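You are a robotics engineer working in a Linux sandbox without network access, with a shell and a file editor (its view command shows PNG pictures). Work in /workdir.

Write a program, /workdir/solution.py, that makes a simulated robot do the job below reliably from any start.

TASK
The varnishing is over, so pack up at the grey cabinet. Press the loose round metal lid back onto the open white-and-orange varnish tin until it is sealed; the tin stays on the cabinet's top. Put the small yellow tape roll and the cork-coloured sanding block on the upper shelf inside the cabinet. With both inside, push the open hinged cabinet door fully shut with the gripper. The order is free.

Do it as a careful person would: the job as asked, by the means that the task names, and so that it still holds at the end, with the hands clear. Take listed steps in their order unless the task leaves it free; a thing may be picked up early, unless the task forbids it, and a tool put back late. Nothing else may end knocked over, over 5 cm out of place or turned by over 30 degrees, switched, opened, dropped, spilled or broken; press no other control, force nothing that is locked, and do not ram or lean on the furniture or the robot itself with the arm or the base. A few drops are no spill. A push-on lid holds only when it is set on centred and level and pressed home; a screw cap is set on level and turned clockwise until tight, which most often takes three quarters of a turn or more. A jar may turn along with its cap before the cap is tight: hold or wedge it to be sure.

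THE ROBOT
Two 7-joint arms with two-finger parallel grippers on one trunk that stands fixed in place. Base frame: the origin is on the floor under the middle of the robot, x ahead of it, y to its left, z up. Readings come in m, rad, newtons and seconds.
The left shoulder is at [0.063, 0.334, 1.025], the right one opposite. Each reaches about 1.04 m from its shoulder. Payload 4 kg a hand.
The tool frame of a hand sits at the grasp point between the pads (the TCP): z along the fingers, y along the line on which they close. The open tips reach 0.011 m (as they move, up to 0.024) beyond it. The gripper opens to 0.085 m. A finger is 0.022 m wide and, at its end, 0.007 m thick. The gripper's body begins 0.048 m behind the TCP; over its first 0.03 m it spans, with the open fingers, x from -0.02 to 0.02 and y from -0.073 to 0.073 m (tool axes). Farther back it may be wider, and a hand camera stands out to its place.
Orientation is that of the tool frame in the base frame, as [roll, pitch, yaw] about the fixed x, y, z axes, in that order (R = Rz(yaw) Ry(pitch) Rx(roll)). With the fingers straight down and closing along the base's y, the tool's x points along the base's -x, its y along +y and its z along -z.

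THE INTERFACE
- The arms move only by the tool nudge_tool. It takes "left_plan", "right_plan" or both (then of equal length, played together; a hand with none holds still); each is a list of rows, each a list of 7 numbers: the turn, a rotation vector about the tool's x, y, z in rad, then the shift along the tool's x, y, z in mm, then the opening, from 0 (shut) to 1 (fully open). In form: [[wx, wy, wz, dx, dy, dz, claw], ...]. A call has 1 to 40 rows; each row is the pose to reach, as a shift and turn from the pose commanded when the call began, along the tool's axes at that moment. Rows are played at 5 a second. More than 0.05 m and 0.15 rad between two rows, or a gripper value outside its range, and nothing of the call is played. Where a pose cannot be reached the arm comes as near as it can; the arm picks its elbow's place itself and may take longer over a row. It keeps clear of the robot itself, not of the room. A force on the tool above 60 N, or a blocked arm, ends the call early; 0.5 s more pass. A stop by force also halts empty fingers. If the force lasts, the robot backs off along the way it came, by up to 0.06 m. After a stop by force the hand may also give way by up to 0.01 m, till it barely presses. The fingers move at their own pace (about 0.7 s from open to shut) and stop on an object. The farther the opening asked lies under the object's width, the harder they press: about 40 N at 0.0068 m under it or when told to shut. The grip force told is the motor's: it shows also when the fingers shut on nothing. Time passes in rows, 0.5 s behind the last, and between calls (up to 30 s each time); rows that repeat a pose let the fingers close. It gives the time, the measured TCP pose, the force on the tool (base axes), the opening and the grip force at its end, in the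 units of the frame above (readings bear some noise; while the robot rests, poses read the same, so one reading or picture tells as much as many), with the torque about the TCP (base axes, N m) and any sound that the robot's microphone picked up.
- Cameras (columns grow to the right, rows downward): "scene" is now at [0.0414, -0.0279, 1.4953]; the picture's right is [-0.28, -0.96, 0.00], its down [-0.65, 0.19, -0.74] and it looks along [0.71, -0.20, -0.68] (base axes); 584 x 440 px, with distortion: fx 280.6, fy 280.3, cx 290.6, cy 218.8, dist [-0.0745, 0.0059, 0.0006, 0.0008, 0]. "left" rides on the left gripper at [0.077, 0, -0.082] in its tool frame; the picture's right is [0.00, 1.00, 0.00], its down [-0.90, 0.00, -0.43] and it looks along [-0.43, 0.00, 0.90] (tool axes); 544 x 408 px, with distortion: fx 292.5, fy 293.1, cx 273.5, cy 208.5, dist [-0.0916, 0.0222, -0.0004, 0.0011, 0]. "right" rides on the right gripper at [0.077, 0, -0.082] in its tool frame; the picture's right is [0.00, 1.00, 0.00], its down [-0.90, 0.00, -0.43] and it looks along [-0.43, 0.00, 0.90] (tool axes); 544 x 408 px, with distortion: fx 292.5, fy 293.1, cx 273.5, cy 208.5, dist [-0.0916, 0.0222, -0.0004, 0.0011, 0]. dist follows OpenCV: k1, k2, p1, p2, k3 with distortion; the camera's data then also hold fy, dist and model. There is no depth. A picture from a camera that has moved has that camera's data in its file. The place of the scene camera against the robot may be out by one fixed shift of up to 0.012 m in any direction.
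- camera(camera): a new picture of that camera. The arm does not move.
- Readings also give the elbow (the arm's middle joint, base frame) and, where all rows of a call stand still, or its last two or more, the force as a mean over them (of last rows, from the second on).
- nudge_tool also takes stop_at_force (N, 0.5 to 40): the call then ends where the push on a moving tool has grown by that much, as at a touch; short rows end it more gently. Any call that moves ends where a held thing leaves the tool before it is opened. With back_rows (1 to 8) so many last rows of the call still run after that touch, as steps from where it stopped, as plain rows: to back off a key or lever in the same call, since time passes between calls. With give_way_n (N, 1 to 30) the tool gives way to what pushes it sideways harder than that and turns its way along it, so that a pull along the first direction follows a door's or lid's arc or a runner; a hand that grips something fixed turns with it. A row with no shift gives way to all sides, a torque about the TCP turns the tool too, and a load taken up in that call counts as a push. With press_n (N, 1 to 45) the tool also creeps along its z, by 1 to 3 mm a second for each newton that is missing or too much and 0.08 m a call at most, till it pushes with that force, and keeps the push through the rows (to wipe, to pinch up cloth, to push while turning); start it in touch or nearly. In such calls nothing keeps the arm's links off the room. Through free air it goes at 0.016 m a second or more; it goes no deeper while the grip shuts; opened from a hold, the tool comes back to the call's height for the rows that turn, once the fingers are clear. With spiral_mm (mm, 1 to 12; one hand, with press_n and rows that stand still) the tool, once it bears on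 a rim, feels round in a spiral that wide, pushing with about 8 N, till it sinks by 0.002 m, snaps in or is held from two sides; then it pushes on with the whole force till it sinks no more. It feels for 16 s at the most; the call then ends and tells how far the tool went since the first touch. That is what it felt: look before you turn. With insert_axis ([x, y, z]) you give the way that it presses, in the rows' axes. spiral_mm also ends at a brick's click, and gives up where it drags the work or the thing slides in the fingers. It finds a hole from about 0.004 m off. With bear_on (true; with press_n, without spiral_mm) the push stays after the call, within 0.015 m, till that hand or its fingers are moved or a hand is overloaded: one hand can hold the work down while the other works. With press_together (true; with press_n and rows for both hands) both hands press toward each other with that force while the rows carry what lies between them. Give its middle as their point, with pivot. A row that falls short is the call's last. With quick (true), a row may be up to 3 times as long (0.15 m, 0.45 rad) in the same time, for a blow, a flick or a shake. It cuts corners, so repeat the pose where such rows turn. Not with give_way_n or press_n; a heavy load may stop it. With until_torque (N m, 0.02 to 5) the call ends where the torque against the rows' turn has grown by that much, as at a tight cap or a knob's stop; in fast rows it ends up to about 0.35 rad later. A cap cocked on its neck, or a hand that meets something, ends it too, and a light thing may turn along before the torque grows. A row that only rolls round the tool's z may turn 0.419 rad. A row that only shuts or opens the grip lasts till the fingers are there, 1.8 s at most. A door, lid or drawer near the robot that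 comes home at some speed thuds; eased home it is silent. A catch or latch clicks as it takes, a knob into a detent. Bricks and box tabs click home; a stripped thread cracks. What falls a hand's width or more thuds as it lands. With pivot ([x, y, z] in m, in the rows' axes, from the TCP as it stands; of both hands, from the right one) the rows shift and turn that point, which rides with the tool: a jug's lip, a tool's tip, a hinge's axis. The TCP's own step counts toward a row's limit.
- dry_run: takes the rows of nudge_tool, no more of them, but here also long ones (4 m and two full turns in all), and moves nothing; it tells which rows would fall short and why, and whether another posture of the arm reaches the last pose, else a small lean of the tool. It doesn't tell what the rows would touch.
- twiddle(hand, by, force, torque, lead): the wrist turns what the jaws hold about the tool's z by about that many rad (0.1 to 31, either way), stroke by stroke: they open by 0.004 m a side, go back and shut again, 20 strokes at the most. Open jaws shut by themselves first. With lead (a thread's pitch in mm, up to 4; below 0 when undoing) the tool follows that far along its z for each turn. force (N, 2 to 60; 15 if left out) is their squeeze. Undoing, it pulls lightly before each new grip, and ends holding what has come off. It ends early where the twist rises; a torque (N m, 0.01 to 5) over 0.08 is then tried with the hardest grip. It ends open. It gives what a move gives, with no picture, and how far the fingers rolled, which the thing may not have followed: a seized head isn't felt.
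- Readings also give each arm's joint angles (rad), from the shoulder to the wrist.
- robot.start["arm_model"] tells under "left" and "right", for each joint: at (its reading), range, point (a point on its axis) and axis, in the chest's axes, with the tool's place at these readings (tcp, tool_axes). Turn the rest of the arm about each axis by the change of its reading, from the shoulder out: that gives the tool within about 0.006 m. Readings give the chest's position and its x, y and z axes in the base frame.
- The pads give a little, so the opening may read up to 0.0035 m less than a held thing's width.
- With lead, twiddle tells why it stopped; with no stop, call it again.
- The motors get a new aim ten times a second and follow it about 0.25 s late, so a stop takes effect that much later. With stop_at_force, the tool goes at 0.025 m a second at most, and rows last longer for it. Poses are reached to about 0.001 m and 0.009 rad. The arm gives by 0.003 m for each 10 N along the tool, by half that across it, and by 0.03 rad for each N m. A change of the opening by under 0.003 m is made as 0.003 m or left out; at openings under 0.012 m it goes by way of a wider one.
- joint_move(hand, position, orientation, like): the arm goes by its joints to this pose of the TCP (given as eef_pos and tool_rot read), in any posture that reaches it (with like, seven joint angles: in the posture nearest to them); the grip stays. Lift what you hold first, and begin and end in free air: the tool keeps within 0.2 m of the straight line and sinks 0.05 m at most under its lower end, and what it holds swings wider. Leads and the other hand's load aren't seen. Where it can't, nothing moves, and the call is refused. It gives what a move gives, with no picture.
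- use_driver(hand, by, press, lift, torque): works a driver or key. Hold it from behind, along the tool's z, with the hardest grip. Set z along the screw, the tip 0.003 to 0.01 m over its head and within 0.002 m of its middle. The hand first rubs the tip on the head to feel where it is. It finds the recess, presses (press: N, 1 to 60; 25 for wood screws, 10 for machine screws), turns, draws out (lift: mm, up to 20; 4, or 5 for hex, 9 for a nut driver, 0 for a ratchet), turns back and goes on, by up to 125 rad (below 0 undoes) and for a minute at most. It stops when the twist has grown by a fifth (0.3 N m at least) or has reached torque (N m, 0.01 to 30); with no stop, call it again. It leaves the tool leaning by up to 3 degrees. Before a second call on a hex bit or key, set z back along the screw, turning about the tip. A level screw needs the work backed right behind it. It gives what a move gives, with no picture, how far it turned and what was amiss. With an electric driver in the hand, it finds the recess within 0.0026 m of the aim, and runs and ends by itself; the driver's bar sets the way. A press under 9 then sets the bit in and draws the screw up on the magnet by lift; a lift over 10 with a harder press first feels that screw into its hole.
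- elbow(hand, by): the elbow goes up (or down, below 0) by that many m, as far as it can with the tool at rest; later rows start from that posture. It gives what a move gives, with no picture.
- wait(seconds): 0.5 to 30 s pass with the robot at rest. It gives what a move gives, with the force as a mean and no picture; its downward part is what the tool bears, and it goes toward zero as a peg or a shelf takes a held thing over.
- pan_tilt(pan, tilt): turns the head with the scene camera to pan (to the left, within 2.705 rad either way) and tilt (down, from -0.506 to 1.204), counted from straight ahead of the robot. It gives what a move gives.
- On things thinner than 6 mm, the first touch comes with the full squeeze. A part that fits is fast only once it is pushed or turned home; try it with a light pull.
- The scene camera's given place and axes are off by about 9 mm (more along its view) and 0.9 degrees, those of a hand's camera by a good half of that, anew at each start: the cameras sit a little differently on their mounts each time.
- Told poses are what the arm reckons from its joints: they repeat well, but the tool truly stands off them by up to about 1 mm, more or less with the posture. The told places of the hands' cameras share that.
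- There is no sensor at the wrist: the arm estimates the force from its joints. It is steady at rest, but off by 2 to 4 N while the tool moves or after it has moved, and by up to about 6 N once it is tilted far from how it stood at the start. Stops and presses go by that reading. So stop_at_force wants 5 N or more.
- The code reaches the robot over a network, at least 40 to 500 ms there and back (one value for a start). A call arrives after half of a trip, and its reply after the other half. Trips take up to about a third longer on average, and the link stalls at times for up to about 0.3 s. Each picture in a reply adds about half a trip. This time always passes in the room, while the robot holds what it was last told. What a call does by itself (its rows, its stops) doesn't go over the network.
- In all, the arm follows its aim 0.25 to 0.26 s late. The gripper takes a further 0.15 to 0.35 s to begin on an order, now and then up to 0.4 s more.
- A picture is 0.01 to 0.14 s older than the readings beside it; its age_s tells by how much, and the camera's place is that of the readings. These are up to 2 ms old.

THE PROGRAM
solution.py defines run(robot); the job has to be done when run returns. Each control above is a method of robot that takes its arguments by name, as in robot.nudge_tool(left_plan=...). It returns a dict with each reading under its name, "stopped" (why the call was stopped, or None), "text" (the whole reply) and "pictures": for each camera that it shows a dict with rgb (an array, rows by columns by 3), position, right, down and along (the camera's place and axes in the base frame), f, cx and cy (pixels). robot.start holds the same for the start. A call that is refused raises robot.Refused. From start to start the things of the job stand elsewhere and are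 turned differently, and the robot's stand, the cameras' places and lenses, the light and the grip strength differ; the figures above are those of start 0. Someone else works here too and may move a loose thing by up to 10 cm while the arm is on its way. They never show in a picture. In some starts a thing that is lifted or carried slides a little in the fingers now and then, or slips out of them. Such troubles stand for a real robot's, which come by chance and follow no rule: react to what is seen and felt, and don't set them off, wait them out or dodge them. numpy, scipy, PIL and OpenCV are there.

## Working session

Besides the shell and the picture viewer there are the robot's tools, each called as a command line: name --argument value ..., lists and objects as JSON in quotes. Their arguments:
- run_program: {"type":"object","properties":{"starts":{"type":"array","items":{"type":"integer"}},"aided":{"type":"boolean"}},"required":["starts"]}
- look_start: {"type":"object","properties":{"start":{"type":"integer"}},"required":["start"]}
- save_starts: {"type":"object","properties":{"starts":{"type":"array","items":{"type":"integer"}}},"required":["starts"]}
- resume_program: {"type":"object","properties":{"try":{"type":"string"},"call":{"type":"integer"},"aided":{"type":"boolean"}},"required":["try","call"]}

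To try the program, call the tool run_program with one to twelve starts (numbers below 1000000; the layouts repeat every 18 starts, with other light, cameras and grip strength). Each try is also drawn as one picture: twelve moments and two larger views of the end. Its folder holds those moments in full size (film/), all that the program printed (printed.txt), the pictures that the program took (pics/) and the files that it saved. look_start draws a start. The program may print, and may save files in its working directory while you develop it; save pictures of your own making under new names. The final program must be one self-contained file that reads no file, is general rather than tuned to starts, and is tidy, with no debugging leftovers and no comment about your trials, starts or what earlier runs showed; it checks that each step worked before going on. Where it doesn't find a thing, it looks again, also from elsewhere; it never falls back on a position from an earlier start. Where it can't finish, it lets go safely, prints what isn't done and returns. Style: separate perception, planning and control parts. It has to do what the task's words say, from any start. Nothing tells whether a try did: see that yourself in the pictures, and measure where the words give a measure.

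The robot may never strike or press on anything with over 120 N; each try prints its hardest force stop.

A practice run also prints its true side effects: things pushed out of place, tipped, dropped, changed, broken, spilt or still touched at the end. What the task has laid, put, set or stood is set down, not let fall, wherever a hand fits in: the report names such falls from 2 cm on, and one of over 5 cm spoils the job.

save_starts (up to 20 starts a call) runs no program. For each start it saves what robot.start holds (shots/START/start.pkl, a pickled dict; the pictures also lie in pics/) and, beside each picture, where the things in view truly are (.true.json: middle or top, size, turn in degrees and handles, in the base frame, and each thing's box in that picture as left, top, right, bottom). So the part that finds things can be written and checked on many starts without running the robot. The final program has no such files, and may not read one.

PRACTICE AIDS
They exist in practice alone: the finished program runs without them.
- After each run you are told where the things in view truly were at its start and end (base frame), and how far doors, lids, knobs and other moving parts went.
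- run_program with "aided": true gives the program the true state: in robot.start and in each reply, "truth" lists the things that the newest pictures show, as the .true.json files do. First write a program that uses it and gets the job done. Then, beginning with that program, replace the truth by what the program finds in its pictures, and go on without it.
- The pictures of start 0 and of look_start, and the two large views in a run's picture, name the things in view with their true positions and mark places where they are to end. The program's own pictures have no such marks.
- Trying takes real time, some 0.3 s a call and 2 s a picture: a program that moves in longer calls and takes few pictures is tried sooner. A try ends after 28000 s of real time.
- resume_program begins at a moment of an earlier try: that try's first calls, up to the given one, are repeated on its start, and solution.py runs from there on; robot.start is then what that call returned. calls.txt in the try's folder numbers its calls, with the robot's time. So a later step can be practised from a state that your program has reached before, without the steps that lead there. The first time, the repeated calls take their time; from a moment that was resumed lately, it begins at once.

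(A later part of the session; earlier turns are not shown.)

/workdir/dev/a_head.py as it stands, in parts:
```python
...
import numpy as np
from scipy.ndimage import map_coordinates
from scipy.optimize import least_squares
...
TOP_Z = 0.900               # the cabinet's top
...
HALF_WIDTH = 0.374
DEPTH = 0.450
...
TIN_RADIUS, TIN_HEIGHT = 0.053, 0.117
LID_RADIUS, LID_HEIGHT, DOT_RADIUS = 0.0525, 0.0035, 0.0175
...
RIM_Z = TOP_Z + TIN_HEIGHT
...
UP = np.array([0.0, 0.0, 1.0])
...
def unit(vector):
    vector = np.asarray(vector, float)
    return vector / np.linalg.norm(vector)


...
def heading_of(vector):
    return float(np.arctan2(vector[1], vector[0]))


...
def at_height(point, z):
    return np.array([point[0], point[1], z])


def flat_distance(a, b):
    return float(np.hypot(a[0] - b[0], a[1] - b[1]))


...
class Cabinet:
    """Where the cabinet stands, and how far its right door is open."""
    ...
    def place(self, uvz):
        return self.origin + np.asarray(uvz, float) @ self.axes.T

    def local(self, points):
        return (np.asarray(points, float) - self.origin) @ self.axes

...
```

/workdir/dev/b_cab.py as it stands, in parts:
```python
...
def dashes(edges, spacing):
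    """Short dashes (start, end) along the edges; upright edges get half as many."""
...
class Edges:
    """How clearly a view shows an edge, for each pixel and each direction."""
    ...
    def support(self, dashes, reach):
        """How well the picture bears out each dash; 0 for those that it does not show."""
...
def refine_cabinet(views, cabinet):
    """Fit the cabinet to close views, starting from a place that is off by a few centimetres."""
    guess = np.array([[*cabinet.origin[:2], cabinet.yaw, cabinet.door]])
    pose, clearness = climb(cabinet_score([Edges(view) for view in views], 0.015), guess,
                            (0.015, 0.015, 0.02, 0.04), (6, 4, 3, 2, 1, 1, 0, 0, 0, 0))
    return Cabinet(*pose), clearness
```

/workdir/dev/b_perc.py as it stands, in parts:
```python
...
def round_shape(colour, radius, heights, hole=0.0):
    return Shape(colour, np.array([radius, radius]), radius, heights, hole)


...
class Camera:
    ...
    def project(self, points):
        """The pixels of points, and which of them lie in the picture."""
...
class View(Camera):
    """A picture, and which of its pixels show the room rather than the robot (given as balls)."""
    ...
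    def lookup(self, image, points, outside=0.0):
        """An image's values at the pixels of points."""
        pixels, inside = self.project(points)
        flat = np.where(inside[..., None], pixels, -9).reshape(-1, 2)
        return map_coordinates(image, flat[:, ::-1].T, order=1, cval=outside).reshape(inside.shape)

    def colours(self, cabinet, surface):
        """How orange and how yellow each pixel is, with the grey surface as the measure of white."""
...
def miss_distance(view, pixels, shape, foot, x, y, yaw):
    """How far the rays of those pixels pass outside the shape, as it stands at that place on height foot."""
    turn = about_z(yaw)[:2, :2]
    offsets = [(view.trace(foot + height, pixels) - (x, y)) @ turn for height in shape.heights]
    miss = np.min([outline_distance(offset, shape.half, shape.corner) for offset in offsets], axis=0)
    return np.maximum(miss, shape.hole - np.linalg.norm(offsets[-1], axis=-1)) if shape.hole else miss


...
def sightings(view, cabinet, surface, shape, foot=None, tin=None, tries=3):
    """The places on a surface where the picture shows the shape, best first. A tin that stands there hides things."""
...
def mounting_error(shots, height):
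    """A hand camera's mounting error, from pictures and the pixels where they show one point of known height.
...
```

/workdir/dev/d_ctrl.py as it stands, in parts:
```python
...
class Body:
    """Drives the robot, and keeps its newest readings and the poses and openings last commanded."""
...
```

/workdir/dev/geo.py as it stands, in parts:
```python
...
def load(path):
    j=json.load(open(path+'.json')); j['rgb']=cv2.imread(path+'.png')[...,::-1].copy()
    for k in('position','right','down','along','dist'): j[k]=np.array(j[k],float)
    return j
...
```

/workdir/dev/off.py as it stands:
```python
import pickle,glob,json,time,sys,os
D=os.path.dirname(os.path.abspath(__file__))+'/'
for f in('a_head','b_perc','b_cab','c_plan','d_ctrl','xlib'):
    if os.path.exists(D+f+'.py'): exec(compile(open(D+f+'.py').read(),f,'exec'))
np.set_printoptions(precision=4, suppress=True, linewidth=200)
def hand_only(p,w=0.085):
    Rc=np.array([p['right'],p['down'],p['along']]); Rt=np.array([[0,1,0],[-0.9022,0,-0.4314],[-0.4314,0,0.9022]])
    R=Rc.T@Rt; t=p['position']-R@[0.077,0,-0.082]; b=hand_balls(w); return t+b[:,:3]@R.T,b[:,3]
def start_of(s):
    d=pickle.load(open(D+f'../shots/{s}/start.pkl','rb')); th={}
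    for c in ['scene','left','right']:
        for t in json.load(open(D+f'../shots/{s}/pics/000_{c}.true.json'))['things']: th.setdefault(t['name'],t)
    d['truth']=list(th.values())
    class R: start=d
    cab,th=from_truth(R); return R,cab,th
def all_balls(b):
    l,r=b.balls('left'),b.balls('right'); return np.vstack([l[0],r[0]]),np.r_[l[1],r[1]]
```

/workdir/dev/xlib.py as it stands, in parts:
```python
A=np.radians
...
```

View /tmp/m1.png

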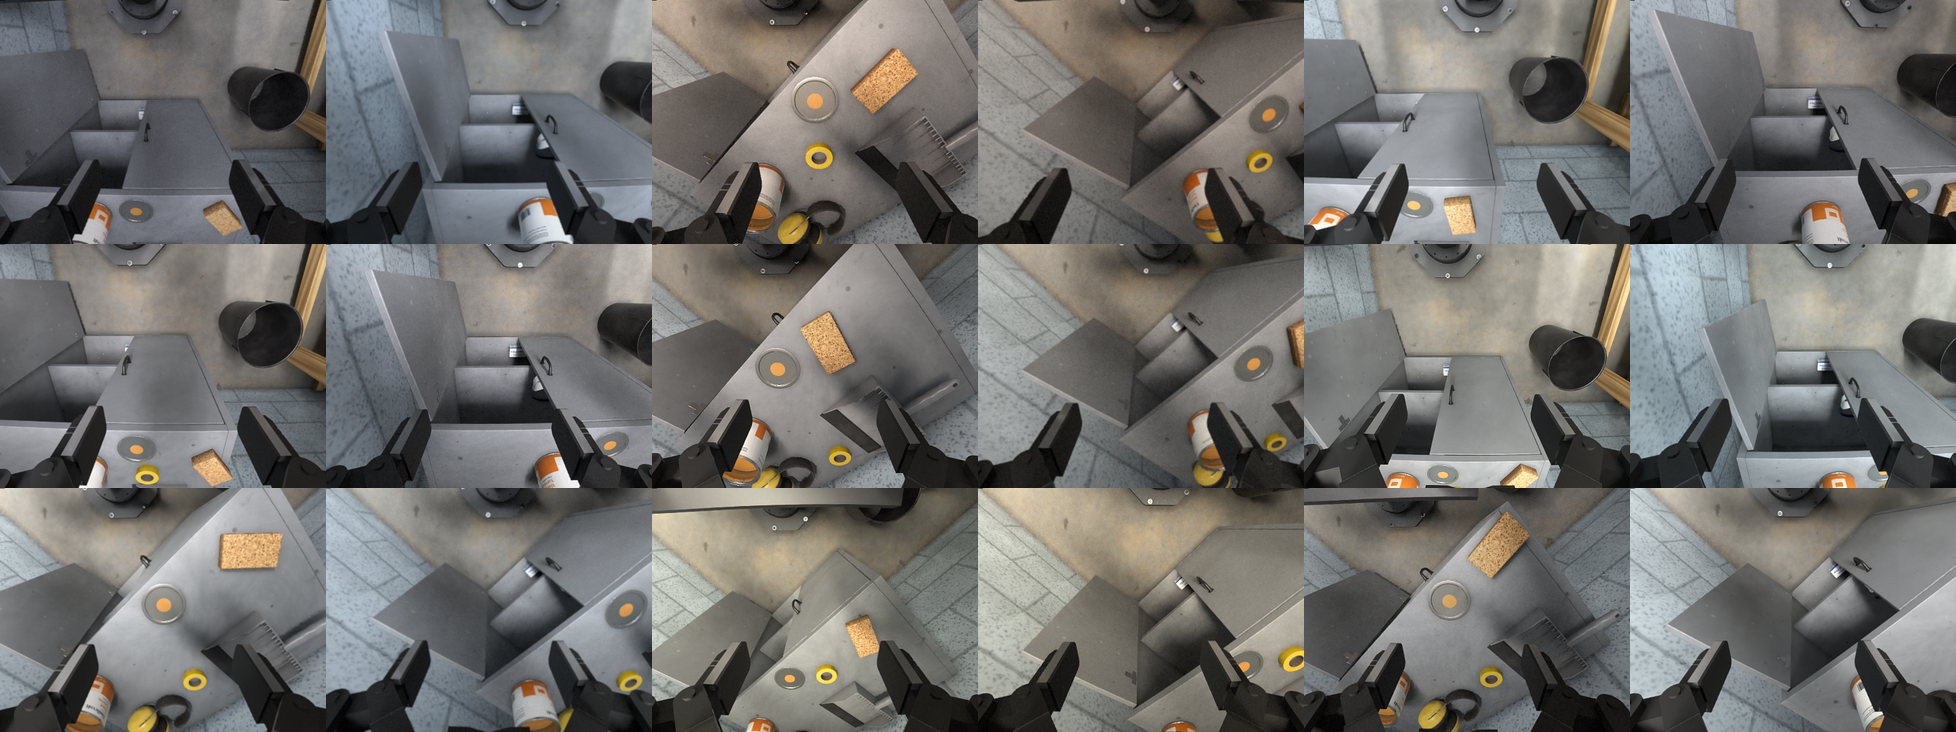

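```bash
cd /workdir/dev; cat > t6.py <<'E'
from off import *
errs=pickle.load(open('errs.pkl','rb')); rng=np.random.default_rng(1)
for s in errs:
    d=pickle.load(open(f'../runs/010_start{s}/data.pkl','rb')); R,cab,th=start_of(s); print(s,end=' ')
    for names in (('front',),('front','cal0'),('front','cal0','cal4','door')):
        c=Cabinet(*(cab.origin[:2]+rng.normal(size=2)*0.012),cab.yaw+rng.normal()*0.015,cab.door+rng.normal()*0.04); t=time.time()
        c2,sc2=refine_cabinet([View(d[n][0],errs[s],hand_only(d[n][0])) for n in names],c)
        print(np.round(cab.local(c2.origin)[:2]*1000,1),round(np.degrees(c2.yaw-cab.yaw),2),round(np.degrees(c2.door),1),round(sc2,3),round(time.time()-t,1),end=' | ')
    print()
E
python t6.py
cat > t7.py <<'E'
from off import *
for s in range(36):
    R,cab,th=start_of(s); b=Body(R); print(s,end=' ')
    vs=[View(R.start['pictures'][c],np.zeros(6),all_balls(b)) for c in('scene','left','right')]
    for n,k,sh in(('tin','wood varnish tin',TIN_MOUTH),('lid','lid',DOT),('tape','insulating tape',TAPE),('block','sanding block',BLOCK)):
        T=[];F=[0]
        for v in vs:
            ss=sightings(v,cab,TOP,sh); t=[x for x in ss if k in th and flat_distance(x.place,th[k]['centre'])<0.06]
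            T.append('%2d/%2d'%(99*t[0].score,1000*flat_distance(t[0].place,th[k]['centre'])) if t else '  -  '); F+=[x.score for x in ss if not any(x is y for y in t)]
        print(n,' '.join(T),'F%2d'%(99*max(F)),end=' | ')
    print(flush=True)
E
python t7.py
```

```text
0 [-1.5 -0.9] -0.11 100.2 0.258 1.1 | [-0.7 -0.8] -0.13 100.4 0.41 2.3 | [-0.6 -0.8] -0.08 100.3 0.818 4.5 | 
13 [2.5 0.8] -0.53 99.8 0.153 1.2 | [ 2.2 -0.2] -0.11 98.9 0.287 2.1 | [ 2.3 -0.5] -0.06 100.4 0.558 4.3 | 
15 [-1.4  0.6] 0.12 99.8 0.277 1.2 | [-0.   1.5] 0.02 100.1 0.44 2.4 | [-0.3  2.1] -0.06 100.8 0.84 3.7 | 
17 [-0.2  0.7] 0.02 100.0 0.307 0.9 | [0.6 1. ] -0.08 100.1 0.464 1.9 | [0.3 0.8] -0.06 100.3 0.845 4.4 | 
3 [-2.5  1. ] 0.45 99.2 0.253 1.0 | [1.6 2.1] 0.18 99.7 0.322 2.2 | [0.8 1.8] -0.01 100.7 0.675 5.0 | 
6 [-2.1  0.9] 0.37 99.5 0.271 1.1 | [0.7 1.6] -0.03 100.2 0.32 2.1 | [0.6 2.1] -0.04 100.7 0.592 4.6 | 
7 [-1.1  1.4] 0.14 99.9 0.268 1.1 | [0.5 1.9] -0.01 100.4 0.432 2.3 | [0.4 2. ] 0.0 100.7 0.854 4.3 | 
0 tin 84/17   -     -   F22 | lid 87/11 94/ 4   -   F53 | tape 19/ 8   -     -   F53 | block   -   91/ 6   -   F75 | 
1 tin 83/ 0 44/10   -   F70 | lid 93/ 3 95/ 6 92/ 6 F54 | tape 84/ 4 89/ 8 29/10 F56 | block 87/ 5 91/ 5   -   F74 | 
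2 tin 82/16 75/14 67/15 F76 | lid 90/12 89/ 8 94/ 4 F62 | tape 84/12 81/10 83/ 8 F53 | block 89/13 98/11   -   F82 | 
3 tin 79/ 6   -     -   F64 | lid   -   93/10   -   F73 | tape 86/ 2   -     -   F39 | block   -   89/ 9  8/ 3 F69 | 
4 tin 76/ 2 28/10   -   F74 | lid 85/ 3 83/ 2   -   F58 | tape 82/10 91/ 7   -   F56 | block 93/ 3 53/ 2   -   F81 | 
5 tin 83/17   -   32/ 6 F75 | lid 89/19 79/ 5   -   F46 | tape 89/18 88/ 5 92/ 6 F53 | block 89/19 86/ 9   -   F83 | 
6 tin 76/ 7   -     -   F60 | lid 79/ 2 97/ 1   -   F70 | tape 79/ 5 86/ 1   -   F47 | block   -   91/ 4   -   F80 | 
7 tin 88/42 46/ 8 41/ 3 F62 | lid 91/27 91/ 3 97/ 3 F59 | tape 87/35 90/ 4   -   F64 | block 89/23 96/ 3 10/ 5 F71 | 
8 tin 85/15 58/ 7 20/ 9 F71 | lid 96/19 96/ 2   -   F59 | tape 84/17 88/ 3 86/ 3 F51 | block 93/22 94/ 1   -   F81 | 
9 tin 84/12   -     -   F76 | lid 95/ 5   -     -   F51 | tape 80/ 6 90/14   -   F48 | block 91/ 7 80/ 9   -   F54 | 
10 tin 87/41   -     -   F 8 | lid   -     -     -   F85 | tape 84/43   -     -   F49 | block   -   45/ 2   -   F81 | 
11 tin 88/17   -     -   F72 | lid 95/ 3 95/ 5 93/ 9 F56 | tape 84/ 9 88/ 8   -   F50 | block 88/ 4 92/ 4   -   F71 | 
12 tin 91/24 27/ 9 65/12 F67 | lid 93/ 9 96/ 1 96/ 3 F52 | tape 80/18 81/ 6 44/ 6 F52 | block 84/ 9 96/ 5   -   F82 | 
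13 tin 86/16   -   81/10 F67 | lid 91/11 96/ 8 95/ 5 F57 | tape 85/18 89/ 7   -   F55 | block 90/11 88/ 9   -   F82 | 
14 tin 78/14 58/10   -   F61 | lid 90/11 95/ 8 96/ 4 F59 | tape   -   86/13   -   F52 | block 95/11 97/ 4 13/ 5 F79 | 
15 tin 84/14   -     -   F66 | lid 86/12 90/ 2 36/10 F48 | tape 88/12 86/ 1 93/12 F55 | block 89/11 93/ 3   -   F44 | 
16 tin 81/11   -     -   F76 | lid 88/11 95/ 4   -   F49 | tape 86/12 83/11   -   F52 | block 89/14 96/ 4   -   F12 | 
17 tin 88/19   -     -   F61 | lid 97/ 6 82/ 4   -   F82 | tape 87/ 9 91/10   -   F55 | block 84/ 2 92/ 4   -   F83 | 
18 tin 84/19   -   89/ 9 F 0 | lid 91/14 95/11   -   F64 | tape 25/ 2   -     -   F21 | block   -   70/18  0/42 F77 | 
19 tin 87/18   -     -   F70 | lid 98/ 7 88/ 3 95/13 F52 | tape 91/13 91/ 7   -   F56 | block 86/ 7 89/ 2   -   F77 | 
20 tin 78/11 68/ 8   -   F76 | lid 90/ 7 87/ 2 49/ 8 F60 | tape 82/ 6 92/ 1 85/ 9 F62 | block 90/ 7 90/ 3   -   F78 | 
21 tin 72/55   -     -   F71 | lid   -   87/ 6   -   F83 | tape   -    0/15   -   F78 | block   -   72/ 8   -   F76 | 
22 tin 89/ 7   -   86/ 9 F48 | lid 91/ 5 86/ 1 94/ 8 F63 | tape 85/ 5 87/ 2   -   F49 | block 91/10 79/ 0  1/21 F81 | 
23 tin 84/15   -   83/13 F75 | lid 97/22 98/ 8 97/10 F57 | tape 86/22 85/10 81/12 F50 | block 93/26 94/ 8   -   F88 | 
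24 tin 78/21   -     -   F34 | lid 89/18 87/ 8   -   F69 | tape 79/22 85/10   -   F46 | block   -   70/ 7   -   F81 | 
25 tin 79/ 9 84/ 2   -   F61 | lid 92/10 90/ 3 95/ 4 F53 | tape 77/14 88/ 4   -   F56 | block 92/10 91/ 3   -   F83 | 
26 tin 74/14   -     -   F71 | lid 85/11 90/ 6 73/19 F50 | tape 81/11 91/ 7 67/17 F46 | block 95/16 89/ 2   -   F59 | 
27 tin 87/12   -     -   F76 | lid 82/ 7 90/10 95/ 7 F46 | tape 89/11 73/16 49/ 6 F54 | block 84/10 89/ 3   -   F52 | 
28 tin 79/30   -     -   F68 | lid   -     -     -   F93 | tape 75/36  0/ 9   -   F47 | block 41/38 89/10   -   F73 | 
29 tin 74/39   -     -   F72 | lid 88/25 95/ 4 88/17 F57 | tape 78/34 88/ 6   -   F51 | block 91/19 91/ 2   -   F22 | 
30 tin 80/18   -   55/11 F69 | lid 93/16 94/ 5   -   F65 | tape 80/15 76/17  3/ 7 F51 | block 91/15 96/ 4   -   F82 | 
31 tin 84/17 36/18 71/16 F67 | lid 88/14 95/ 5 92/ 6 F57 | tape 42/ 9 91/ 6   -   F57 | block 92/13 93/ 3   -   F81 | 
32 tin 79/22 65/ 8 60/ 7 F63 | lid 87/20   -   97/ 5 F57 | tape 43/24 92/ 5   -   F59 | block 90/16 17/43 88/ 7 F81 | 
33 tin 83/ 3   -     -   F63 | lid 76/ 5 93/ 5   -   F55 | tape 85/ 8 90/ 5 92/21 F53 | block 93/ 9 92/ 6   -   F50 | 
34 tin 85/16   -   74/ 3 F75 | lid 95/19 84/ 3 96/ 6 F50 | tape 85/26 93/ 7   -   F56 | block 88/26 89/ 4   -   F16 | 
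35 tin 82/15   -     -   F75 | lid 91/18 86/ 9   -   F57 | tape 84/18 84/10   -   F52 | block 91/18 95/ 7   -   F79 | 
```

```bash
cd /workdir/dev; cat > t8.py <<'E'
from off import *
from scipy.signal import find_peaks
errs=pickle.load(open('errs.pkl','rb'))
ims=[]
def ring(c,r,z,a0=0,a1=2*np.pi,n=72):
    a=np.linspace(a0,a1,n,endpoint=False); f=lambda a: np.column_stack([c[0]+r*np.cos(a),c[1]+r*np.sin(a),a*0+z]); return np.stack([f(a),f(a+0.02)],1)
prof=[]
for s in errs:
    d=pickle.load(open(f'../runs/010_start{s}/data.pkl','rb')); R,cab,th=start_of(s)
    p=d['tin'][0]; v=View(p,errs[s],hand_only(p)); c={t['name']:t for t in d['tin'][1]}['wood varnish tin']['centre']; e=Edges(v,2.5)
    px=v.project(at_height(c,0.99))[0].astype(int); x0,y0=max(px[0]-110,0),max(px[1]-120,0)
    im=cv2.resize(np.array(p['rgb'])[y0:y0+220,x0:x0+220,::-1],None,fx=2.2,fy=2.2,interpolation=cv2.INTER_CUBIC)
    for r,z in((0.053,RIM_Z),(0.046,RIM_Z),(0.053,0.9)):
        for q in v.project(ring(c,r,z,n=36)[:,0])[0]: cv2.circle(im,tuple(np.round(((q-[x0,y0]+.5)*2.2-.5)*16).astype(int)),14,(0,0,255),-1,cv2.LINE_AA,4)
    ims.append(im); rs=np.arange(0.038,0.058,0.0005)
    prof.append([e.support(ring(c,r,RIM_Z),0).mean() for r in rs])
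print(np.column_stack([rs,np.round(np.array(prof).T,2)]))
ims.append(ims[0]*0)
cv2.imwrite('/tmp/a.png',np.vstack([np.hstack(ims[:4]),np.hstack(ims[4:])]))
E
python t8.py
```

```text
[[ 0.038  -0.03    0.08   -0.01    0.     -0.02    0.03    0.09  ]
 [ 0.0385 -0.      0.06   -0.01   -0.02    0.01    0.03    0.07  ]
 [ 0.039   0.01    0.06    0.01   -0.03    0.08    0.07    0.05  ]
 [ 0.0395  0.      0.08    0.04   -0.02    0.12    0.11    0.05  ]
 [ 0.04    0.02    0.08    0.06    0.01    0.13    0.12    0.05  ]
 [ 0.0405  0.1     0.09    0.06    0.05    0.11    0.08    0.05  ]
 [ 0.041   0.15    0.09    0.06    0.09    0.12    0.04    0.08  ]
 [ 0.0415  0.17    0.09    0.06    0.11    0.13    0.08    0.11  ]
 [ 0.042   0.17    0.09    0.05    0.1     0.1     0.14    0.13  ]
 [ 0.0425  0.17    0.1     0.04    0.06    0.02    0.11    0.12  ]
 [ 0.043   0.16    0.1     0.02    0.03    0.02    0.09    0.07  ]
 [ 0.0435  0.14    0.04    0.01    0.03    0.12    0.17    0.02  ]
 [ 0.044   0.12   -0.      0.04    0.07    0.24    0.2     0.    ]
 [ 0.0445  0.09   -0.02    0.04    0.11    0.26    0.17    0.05  ]
 [ 0.045   0.1    -0.01    0.02    0.11    0.2     0.15    0.13  ]
 [ 0.0455  0.11    0.04    0.07    0.09    0.14    0.09    0.19  ]
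 [ 0.046   0.07    0.12    0.12    0.02    0.     -0.01    0.15  ]
 [ 0.0465 -0.      0.15    0.12   -0.02   -0.12   -0.06    0.04  ]
 [ 0.047  -0.02    0.1     0.07   -0.02   -0.09   -0.05   -0.08  ]
 [ 0.0475  0.03    0.01   -0.03    0.02   -0.01    0.03   -0.08  ]
 [ 0.048   0.12   -0.01   -0.11    0.08    0.08    0.15    0.    ]
 [ 0.0485  0.2     0.07   -0.08    0.13    0.17    0.26    0.07  ]
 [ 0.049   0.27    0.16    0.03    0.18    0.23    0.25    0.1   ]
 [ 0.0495  0.25    0.21    0.16    0.16    0.21    0.2     0.13  ]
 [ 0.05    0.16    0.23    0.15    0.1     0.19    0.26    0.16  ]
 [ 0.0505  0.19    0.23   -0.02    0.18    0.23    0.31    0.06  ]
 [ 0.051   0.27    0.18    0.05    0.28    0.28    0.32    0.    ]
 [ 0.0515  0.32    0.14    0.27    0.32    0.38    0.3     0.16  ]
 [ 0.052   0.29    0.08    0.34    0.27    0.4     0.31    0.31  ]
 [ 0.0525  0.15    0.05    0.3     0.24    0.31    0.26    0.31  ]
 [ 0.053   0.07    0.03    0.26    0.24    0.23    0.19    0.22  ]
 [ 0.0535  0.05    0.02    0.29    0.19    0.18    0.12    0.18  ]
 [ 0.054   0.09    0.01    0.26    0.1     0.09    0.02    0.21  ]
 [ 0.0545  0.11   -0.03    0.1     0.07   -0.03   -0.09    0.19  ]
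 [ 0.055   0.08   -0.08   -0.07    0.04   -0.11   -0.14    0.08  ]
 [ 0.0555  0.01   -0.1    -0.15   -0.02   -0.17   -0.16   -0.05  ]
 [ 0.056  -0.07   -0.1    -0.14   -0.12   -0.19   -0.17   -0.14  ]
 [ 0.0565 -0.15   -0.11   -0.1    -0.19   -0.19   -0.17   -0.15  ]
 [ 0.057  -0.21   -0.11   -0.07   -0.17   -0.18   -0.16   -0.12  ]
 [ 0.0575 -0.22   -0.12   -0.06   -0.1    -0.15   -0.15   -0.1   ]
 [ 0.058  -0.18   -0.11   -0.06   -0.07   -0.14   -0.13   -0.1   ]]
```

View /tmp/a.png

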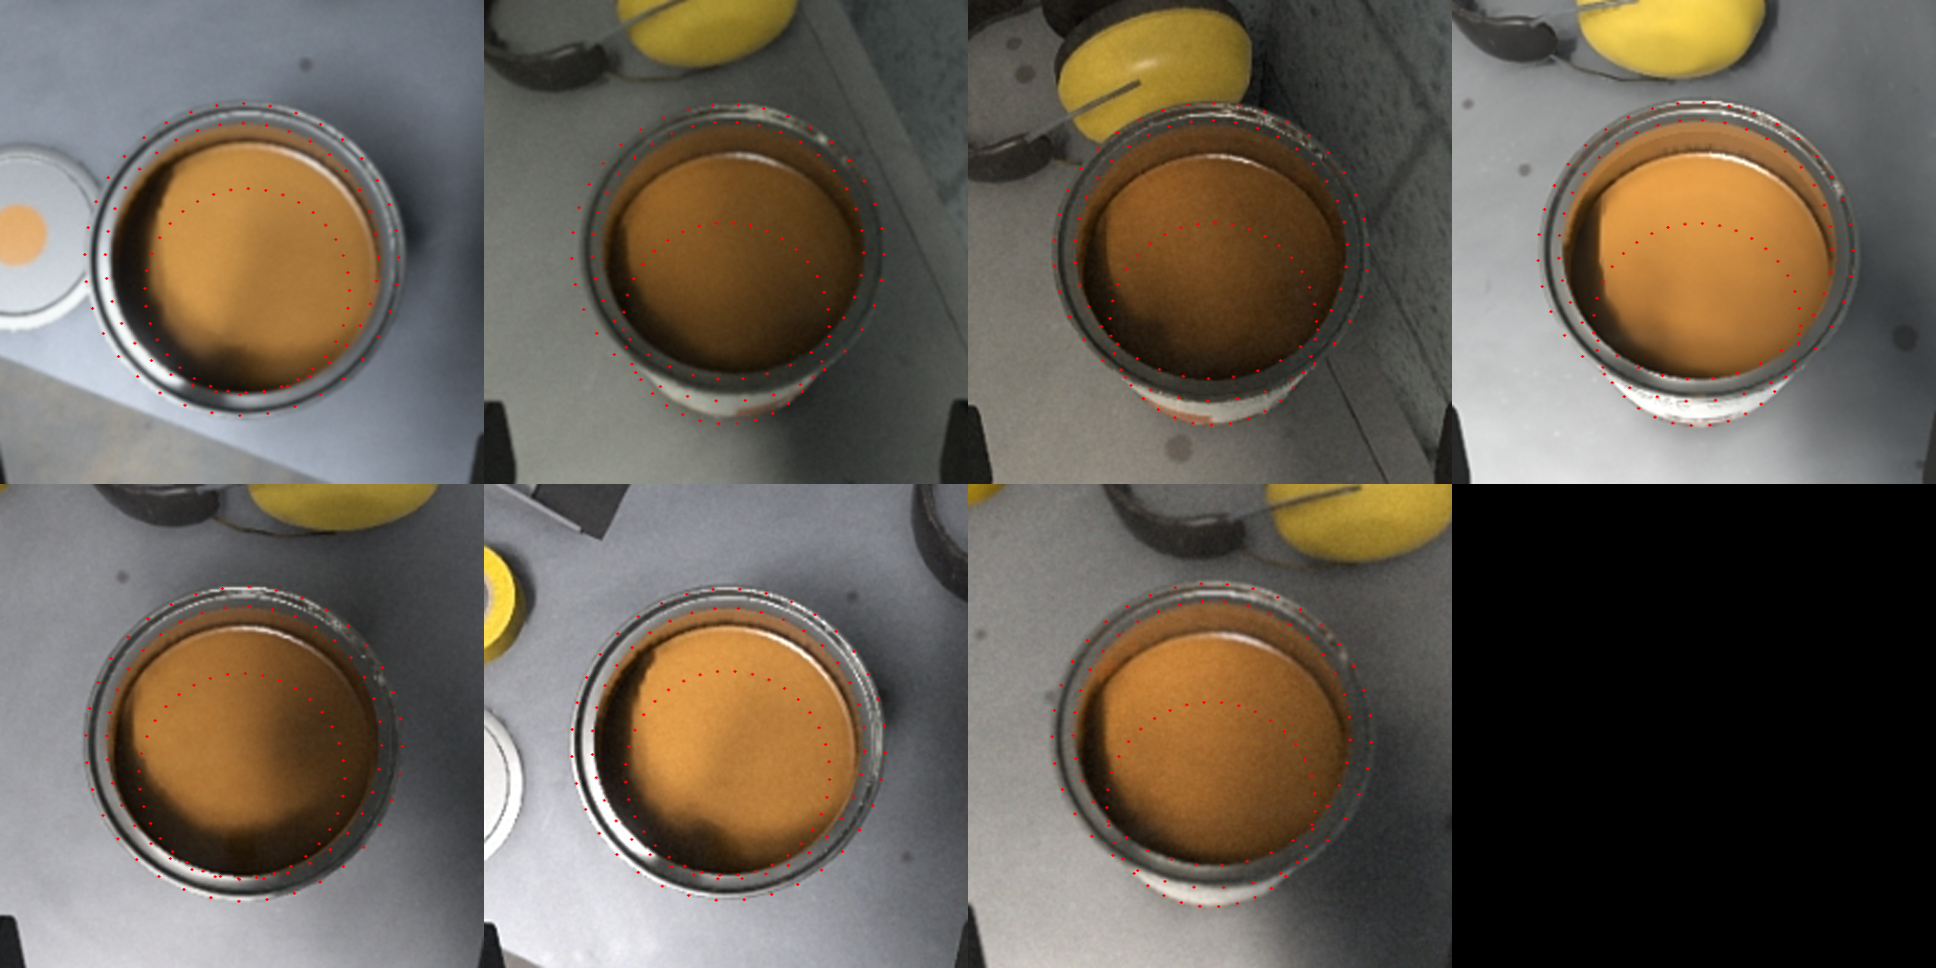

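```bash
cd /workdir/dev; cat > b_top.py <<'E'


def circle(middle, radius, angles):
    """Points round a level circle; middle and radius may be many."""
    return middle + np.asarray(radius)[..., None] * np.stack([np.cos(angles), np.sin(angles), 0 * angles], axis=-1)


def tin_outline(edges, place):
    """How clearly a view shows the rim, the two sides and the foot of a tin at that place."""
    toward = edges.view.position - place
    facing, half = heading_of(toward), np.arccos(min(1.0, TIN_RADIUS / np.hypot(*toward[:2])))
    arc = np.array([0.0, 0.05])
    rim = circle(at_height(place, RIM_Z), TIN_RADIUS, np.linspace(0, 2 * np.pi, 20, endpoint=False)[:, None] + arc)
    foot = circle(place, TIN_RADIUS, facing + np.linspace(-half, half, 10)[:, None] + arc)
    sides = dashes([(point, point + UP * TIN_HEIGHT) for point in circle(place, TIN_RADIUS, facing + np.array([-half, half]))], 0.006)
    return edges.support(np.vstack([rim, foot, sides]) if half > 0.9 else rim, 2).mean()


def centre_of_rings(view, guess):
    """The middle of the fine rings that edge the tin's mouth and its lid, near a guess at their height."""
    grey = np.log(cv2.GaussianBlur(view.rgb.mean(axis=2), (0, 0), 0.6) + 10)
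    rings = circle(0.0, np.arange(0.043, 0.056, 0.0005)[:, None], np.linspace(0, 2 * np.pi, 60, endpoint=False))
    best = np.array(guess, float)
    for step, count in ((0.001, 7), (0.00025, 4)):
        middles = best + np.mgrid[-count:count + 1, -count:count + 1, 0:1].reshape(3, -1).T * step
        points = middles[:, None, None] + rings
        steps = np.tanh(np.diff(view.lookup(grey, points), axis=1) / 0.08)
        best = middles[np.argmax((steps.mean(axis=2) ** 2).sum(axis=1))]
    return best


class Clutter:
    """The space just over the cabinet's top, as cells. A cell counts as filled till pictures show bare grey through it."""

    name = "clutter"
    CELL = 0.008
    LOW = np.array([0.0, -HALF_WIDTH, TOP_Z + 0.012])
    HIGH = np.array([DEPTH, HALF_WIDTH, TOP_Z + 0.095])

    def __init__(self, cabinet):
        self.cabinet = cabinet
        self.cells = cabinet.place(np.moveaxis(np.mgrid[tuple(slice(a, b, self.CELL) for a, b in zip(self.LOW, self.HIGH))], 0, -1))
        self.shown, self.marked = np.zeros((2, *self.cells.shape[:3]))
        self.filled = self.gaps = None

    def add(self, view, ours, hidden):
        """Count a picture in. ours are the pixels of the job's flat things, hidden those of the tin."""
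        smooth = cv2.GaussianBlur(view.rgb, (0, 0), 1.0)
        shade = np.log(smooth + 10) - np.log(cv2.medianBlur(smooth.astype(np.uint8), 61) + 10.0)
        warm = sum(view.colours(self.cabinet, TOP).values()) > 0.3
        marks = ((np.abs(shade.mean(axis=2)) > 0.13) | warm) & ~ours
        marks = cv2.dilate(marks.astype(np.float32), np.ones((7, 7)))
        shown = view.lookup((view.free & ~hidden).astype(np.float32), self.cells) > 0.9
        self.shown += shown
        self.marked += shown & (view.lookup(marks, self.cells) > 0.5)
        self.gaps = None

    def distance(self, points):
        if self.gaps is None:
            self.filled = self.marked >= 0.75 * self.shown
            self.gaps = distance_transform_edt(~np.pad(self.filled, 12), sampling=self.CELL) - self.CELL / 2
        where = np.moveaxis((self.cabinet.local(points) - self.LOW) / self.CELL + 12, -1, 0)
        return map_coordinates(self.gaps, where, order=1, cval=1.0)
E
sed -i 's/from scipy.ndimage import map_coordinates/from scipy.ndimage import distance_transform_edt, map_coordinates/' a_head.py
sed -i "s/'b_cab','c_plan'/'b_cab','b_top','c_plan'/" off.py
cat > t9.py <<'E'
from off import *
errs=pickle.load(open('errs.pkl','rb')); ims=[]
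for s in errs:
    d=pickle.load(open(f'../runs/010_start{s}/data.pkl','rb')); R,cab,th=start_of(s)
    p=d['tin'][0]; v=View(p,errs[s],hand_only(p)); c=th['wood varnish tin']['centre']
    g=sightings(v,cab,TOP,TIN_MOUTH)[0]; m=centre_of_rings(v,at_height(g.place,RIM_Z-0.001))
    p=d['cal1'][0]; v2=View(p,errs[s],hand_only(p)); g2=sightings(v2,cab,TOP,DOT)[0]; m2=centre_of_rings(v2,g2.place+UP*0.002)
    print(s,np.round((g.place-c)[:2]*1000,1),np.round((m-c)[:2]*1000,1),round(tin_outline(Edges(v,2.5),g.place),2),'lid',np.round((g2.place-th['lid']['centre'])[:2]*1000,1),np.round((m2-th['lid']['centre'])[:2]*1000,1))
    cl=Clutter(cab)
    for n in('cal0','cal4','tape','block','tin','front'):
        p=d[n][0]; v=View(p,errs[s],hand_only(p)); ours=np.zeros(v.free.shape,bool)
        for k,sh in(('lid',round_shape(None,LID_RADIUS,(0.002,))),('insulating tape',TAPE._replace(hole=0)),('sanding block',BLOCK)):
            ours|=miss_distance(v,...,sh,TOP_Z,*th[k]['centre'][:2],A(th[k]['yaw']))<0.008
        hid=miss_distance(v,...,round_shape(None,TIN_RADIUS,tuple(np.linspace(0,TIN_HEIGHT,9))),TOP_Z,*c[:2],0)<0.005
        cl.add(v,ours,hid)
    cl.distance(np.zeros((1,3))); H=(cl.filled*(np.arange(cl.filled.shape[2])+1)).max(2)
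    im=cv2.applyColorMap((H*23).astype('u1')[::-1,::-1],cv2.COLORMAP_JET); im[(cl.shown.max(2)<2)[::-1,::-1]]//=2; im=cv2.resize(im,None,fx=5,fy=5,interpolation=0)
    v=View(d['tape'][0],errs[s],hand_only(d['tape'][0])); pl=at_height
    pts=cl.cells[:,:,0]*[1,1,0]+[0,0,0.9]; pts=cv2.resize(pts,None,fx=5,fy=5)[::-1,::-1]
    o=np.dstack([v.lookup(v.rgb[...,k],pts) for k in(2,1,0)]).astype('u1'); ims.append(np.hstack([im,o]))
ims.append(ims[0]*0)
cv2.imwrite('/tmp/a.png',np.hstack([np.vstack(ims[:4]),np.vstack(ims[4:])]))
for s in range(0,36):
    R,cab,th=start_of(s); b=Body(R); T=[];F=[]
    for c in('scene','left','right'):
        v=View(R.start['pictures'][c],np.zeros(6),all_balls(b)); e=Edges(v,2.5)
        for x in sightings(v,cab,TOP,TIN_MOUTH):
            if x.score>0.55: (T if flat_distance(x.place,th['wood varnish tin']['centre'])<0.06 else F).append('%s%d/%d'%(c[0],99*x.score,100*tin_outline(e,x.place)))
    print(s,*T,'  F',*F)
E
python t9.py
```

```text
0 [ 3.4 -3.6] [ 0.6 -1.3] 0.24 lid [ 0.7 -1.1] [-0.8 -1.3]
13 [ 1.7 -1.4] [ 2.2 -1.1] 0.23 lid [ 2.  -0.8] [-0.8 -2.3]
15 [-1.4  0.1] [ 0.1 -0.1] 0.27 lid [0.5 0.3] [-1.  -0.7]
17 [ 0.4 -1.8] [ 1.6 -0.5] 0.32 lid [0.8 0.7] [-0.5 -0. ]
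3 [1.2 0.1] [0.7 0.1] 0.35 lid [0.8 0. ] [-1.2  0. ]
6 [ 3.1 -1.1] [0.8 0.4] 0.24 lid [1.5 0.8] [-0.5  0.8]
7 [-0.1 -0.5] [0.9 0.2] 0.26 lid [1.1 0.2] [-1.4 -1.8]
0 s84/23   F
1 s83/29   F s70/6 l69/-3
2 s82/25 l75/14 r67/14   F s76/7 l69/-7
3 s79/28   F s64/-1
4 s76/31   F s74/6
5 s83/27   F s75/3 l62/-6
6 s76/27   F l60/0
7 s88/27   F s62/-3 l60/-6
8 s85/28 l58/25   F s71/4 l70/-7
9 s84/23   F s76/13 l67/-3 l56/5
10 s87/24   F
11 s88/27   F l72/0
12 s91/20 r65/23   F s67/-1 l63/-7
13 s86/30 r81/14   F s67/-5
14 s78/38 l58/28   F l61/-1
15 s84/27   F s61/-6 s55/0 l66/7 l60/0
16 s81/29   F s76/0 l74/-3
17 s88/27   F l61/-5
18 s84/27 r89/27   F
19 s87/28   F s70/3 l61/-4
20 s78/29 l68/8   F s76/12 l59/-4
21 s72/28   F s71/0
22 s89/19 r86/27   F
23 s84/27 r83/30   F s75/5 l73/-4
24 s78/28   F
25 s79/31 l84/37   F s61/-1 l61/-3
26 s74/27   F s71/4 l66/-5
27 s87/22   F s76/7 s65/6 l69/-4
28 s79/28   F s68/0
29 s74/30   F l72/1
30 s80/26 r55/13   F s69/1 l65/-7
31 s84/31 r71/23   F s67/-4 l65/-6
32 s79/31 l65/13 r60/16   F s63/-6
33 s83/31   F s63/1 s59/3 l61/-2
34 s85/31 r74/26   F s75/0 l72/-3
35 s82/31   F s75/17 l58/-5
```

View /tmp/a.png

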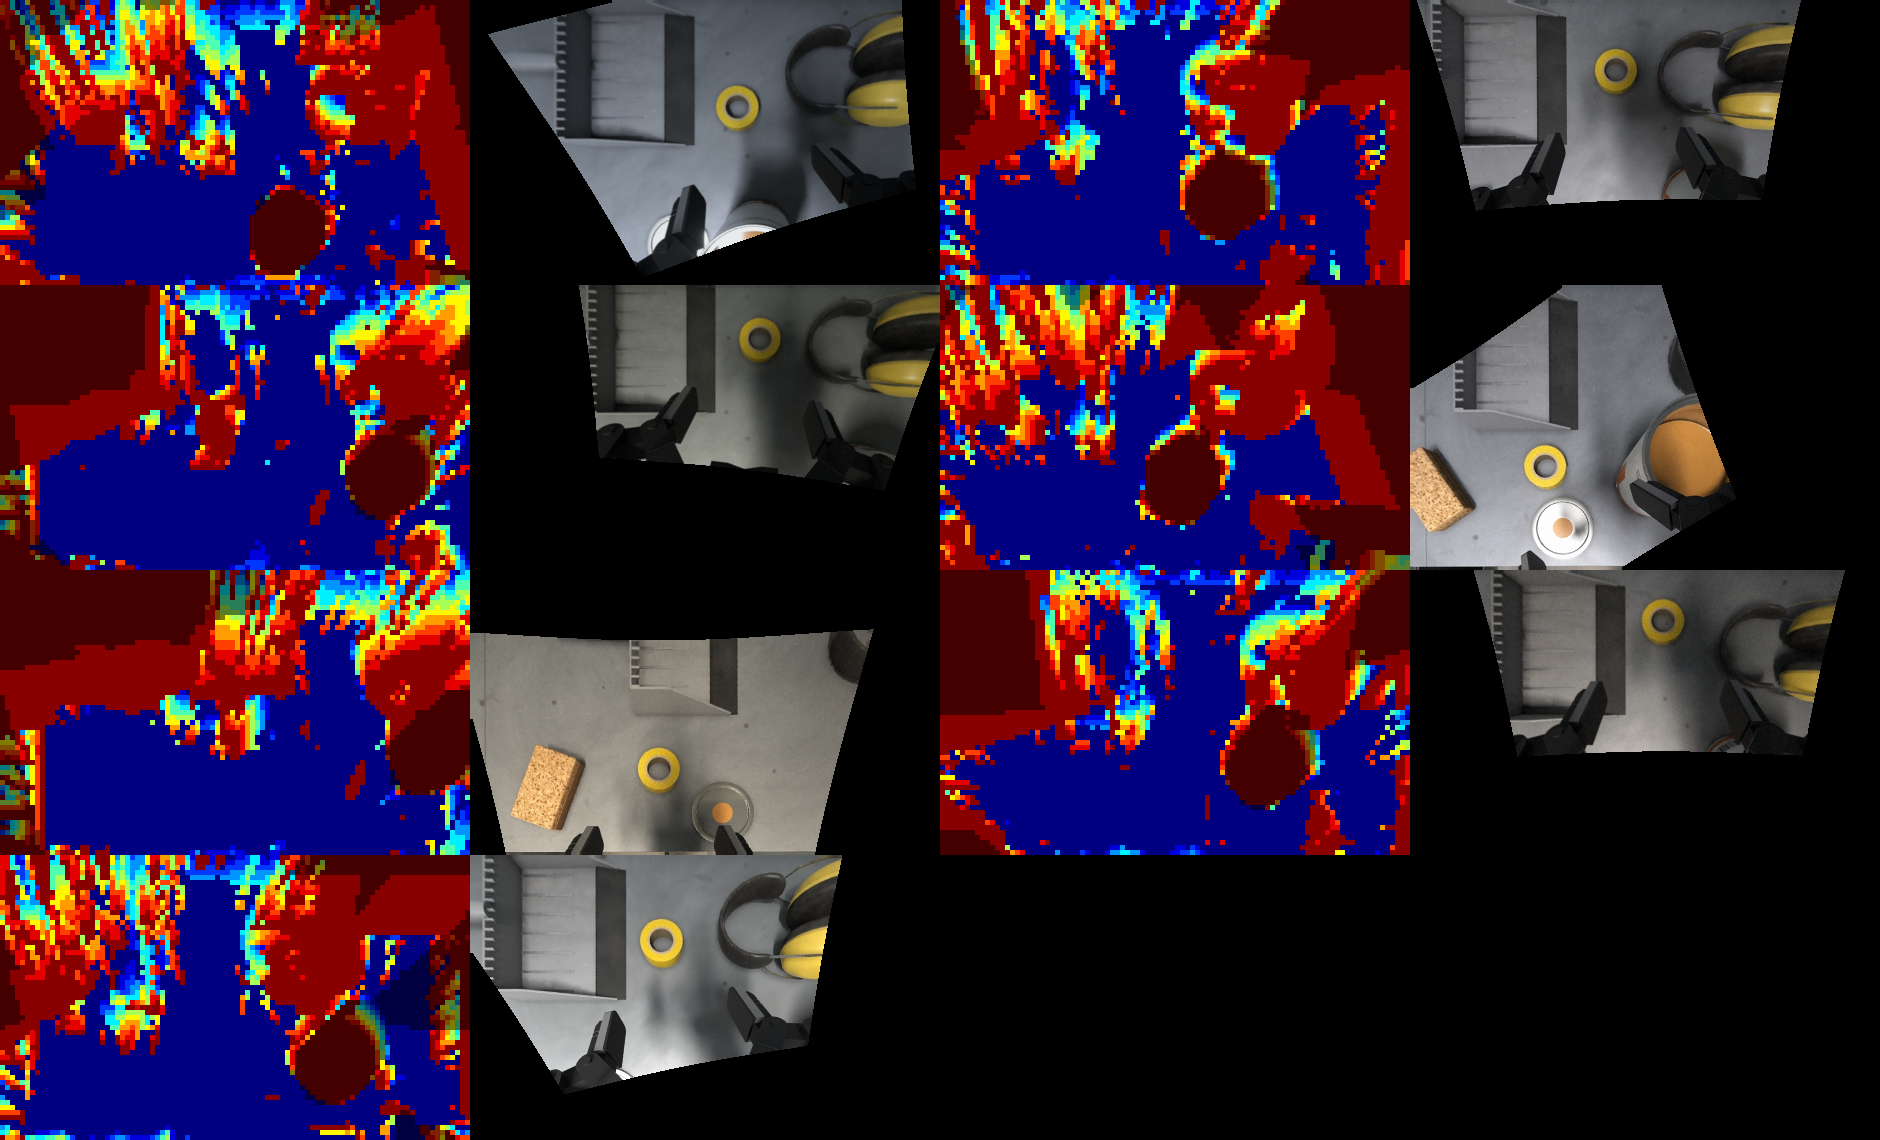

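```bash
cd /workdir/dev; cat > t10.py <<'E'
from off import *
data={s:pickle.load(open(f'../runs/010_start{s}/data.pkl','rb')) for s in (0,3,6,7,13,15,17)}
for h in(0.001,0.002,0.0035,0.005):
  E=[]; D_=round_shape("orange", DOT_RADIUS, (h,))
  for s,d in data.items():
    R,cab,th=start_of(s); shots=[]
    for k in range(5):
        p=d['cal%d'%k][0]; v=View(p,np.zeros(6),hand_only(p)); g=sightings(v,cab,TOP,D_)[0]
        shots.append((p,v.project(g.place+UP*h)[0],g.place))
    e,pt,mis=mounting_error(shots,0.9+h); row=[]
    def rel(x,k,v): 
        f=unit((np.array(th[k]['centre'])-v.position)*[1,1,0]); dd=(x-th[k]['centre'])*1000; return [dd@f,dd@np.cross(UP,f)]
    row+=rel(pt,'lid',View(shots[0][0],e,hand_only(p)))
    for n,k,sh in(('tape','insulating tape',TAPE),('block','sanding block',BLOCK),('tin','wood varnish tin',TIN_MOUTH)):
        p=d[n][0]; v=View(p,e,hand_only(p)); g=sightings(v,cab,TOP,sh)[0].place
        if n=='tin': g=centre_of_rings(v,at_height(g,RIM_Z-0.001))
        row+=rel(g,k,v)
    E.append(row+[mis])
  print(h,np.round(np.mean(E,0),1),np.round(np.std(E,0),1))
E
python t10.py; grep -h "heard\|snap" -r ../runs/00[89]*/printed.txt | head -5; cat ../runs/009_start2/calls.txt | tail -12
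```

```text
0.001 [ 1.4 -0.4  1.7 -0.8  0.4 -0.6  1.  -0.6  0.4] [0.4 0.6 0.4 1.  0.6 0.6 0.5 0.9 0.1]
0.002 [ 0.7 -0.3  1.3 -0.7  0.  -0.8  0.6 -0.7  0.5] [0.4 0.5 0.3 1.  0.6 0.6 0.6 0.8 0.1]
0.0035 [-0.2 -0.4  0.7 -0.7 -0.5 -0.7  0.1 -0.7  0.5] [0.4 0.7 0.3 0.9 0.5 0.8 0.5 0.8 0.1]
0.005 [-1.2 -0.5  0.2 -0.8 -1.  -0.8 -0.5 -0.7  0.4] [0.4 0.7 0.4 0.9 0.6 0.8 0.6 0.8 0.2]
   . r 87.1 [0.6537 0.0788 1.0472] err [-1.   0.6 -0.6] 0.021 F [-2.7, -1.5, 25.3] w 0.0 20.5 heard: snap
51 78.9 s joint_move
52 79.2 s camera
53 80.8 s nudge_tool
54 84.0 s nudge_tool
55 87.1 s nudge_tool
56 90.3 s nudge_tool
57 93.9 s nudge_tool
58 94.2 s camera
59 96.4 s nudge_tool
60 96.7 s camera
61 98.9 s nudge_tool
62 99.2 s camera
```

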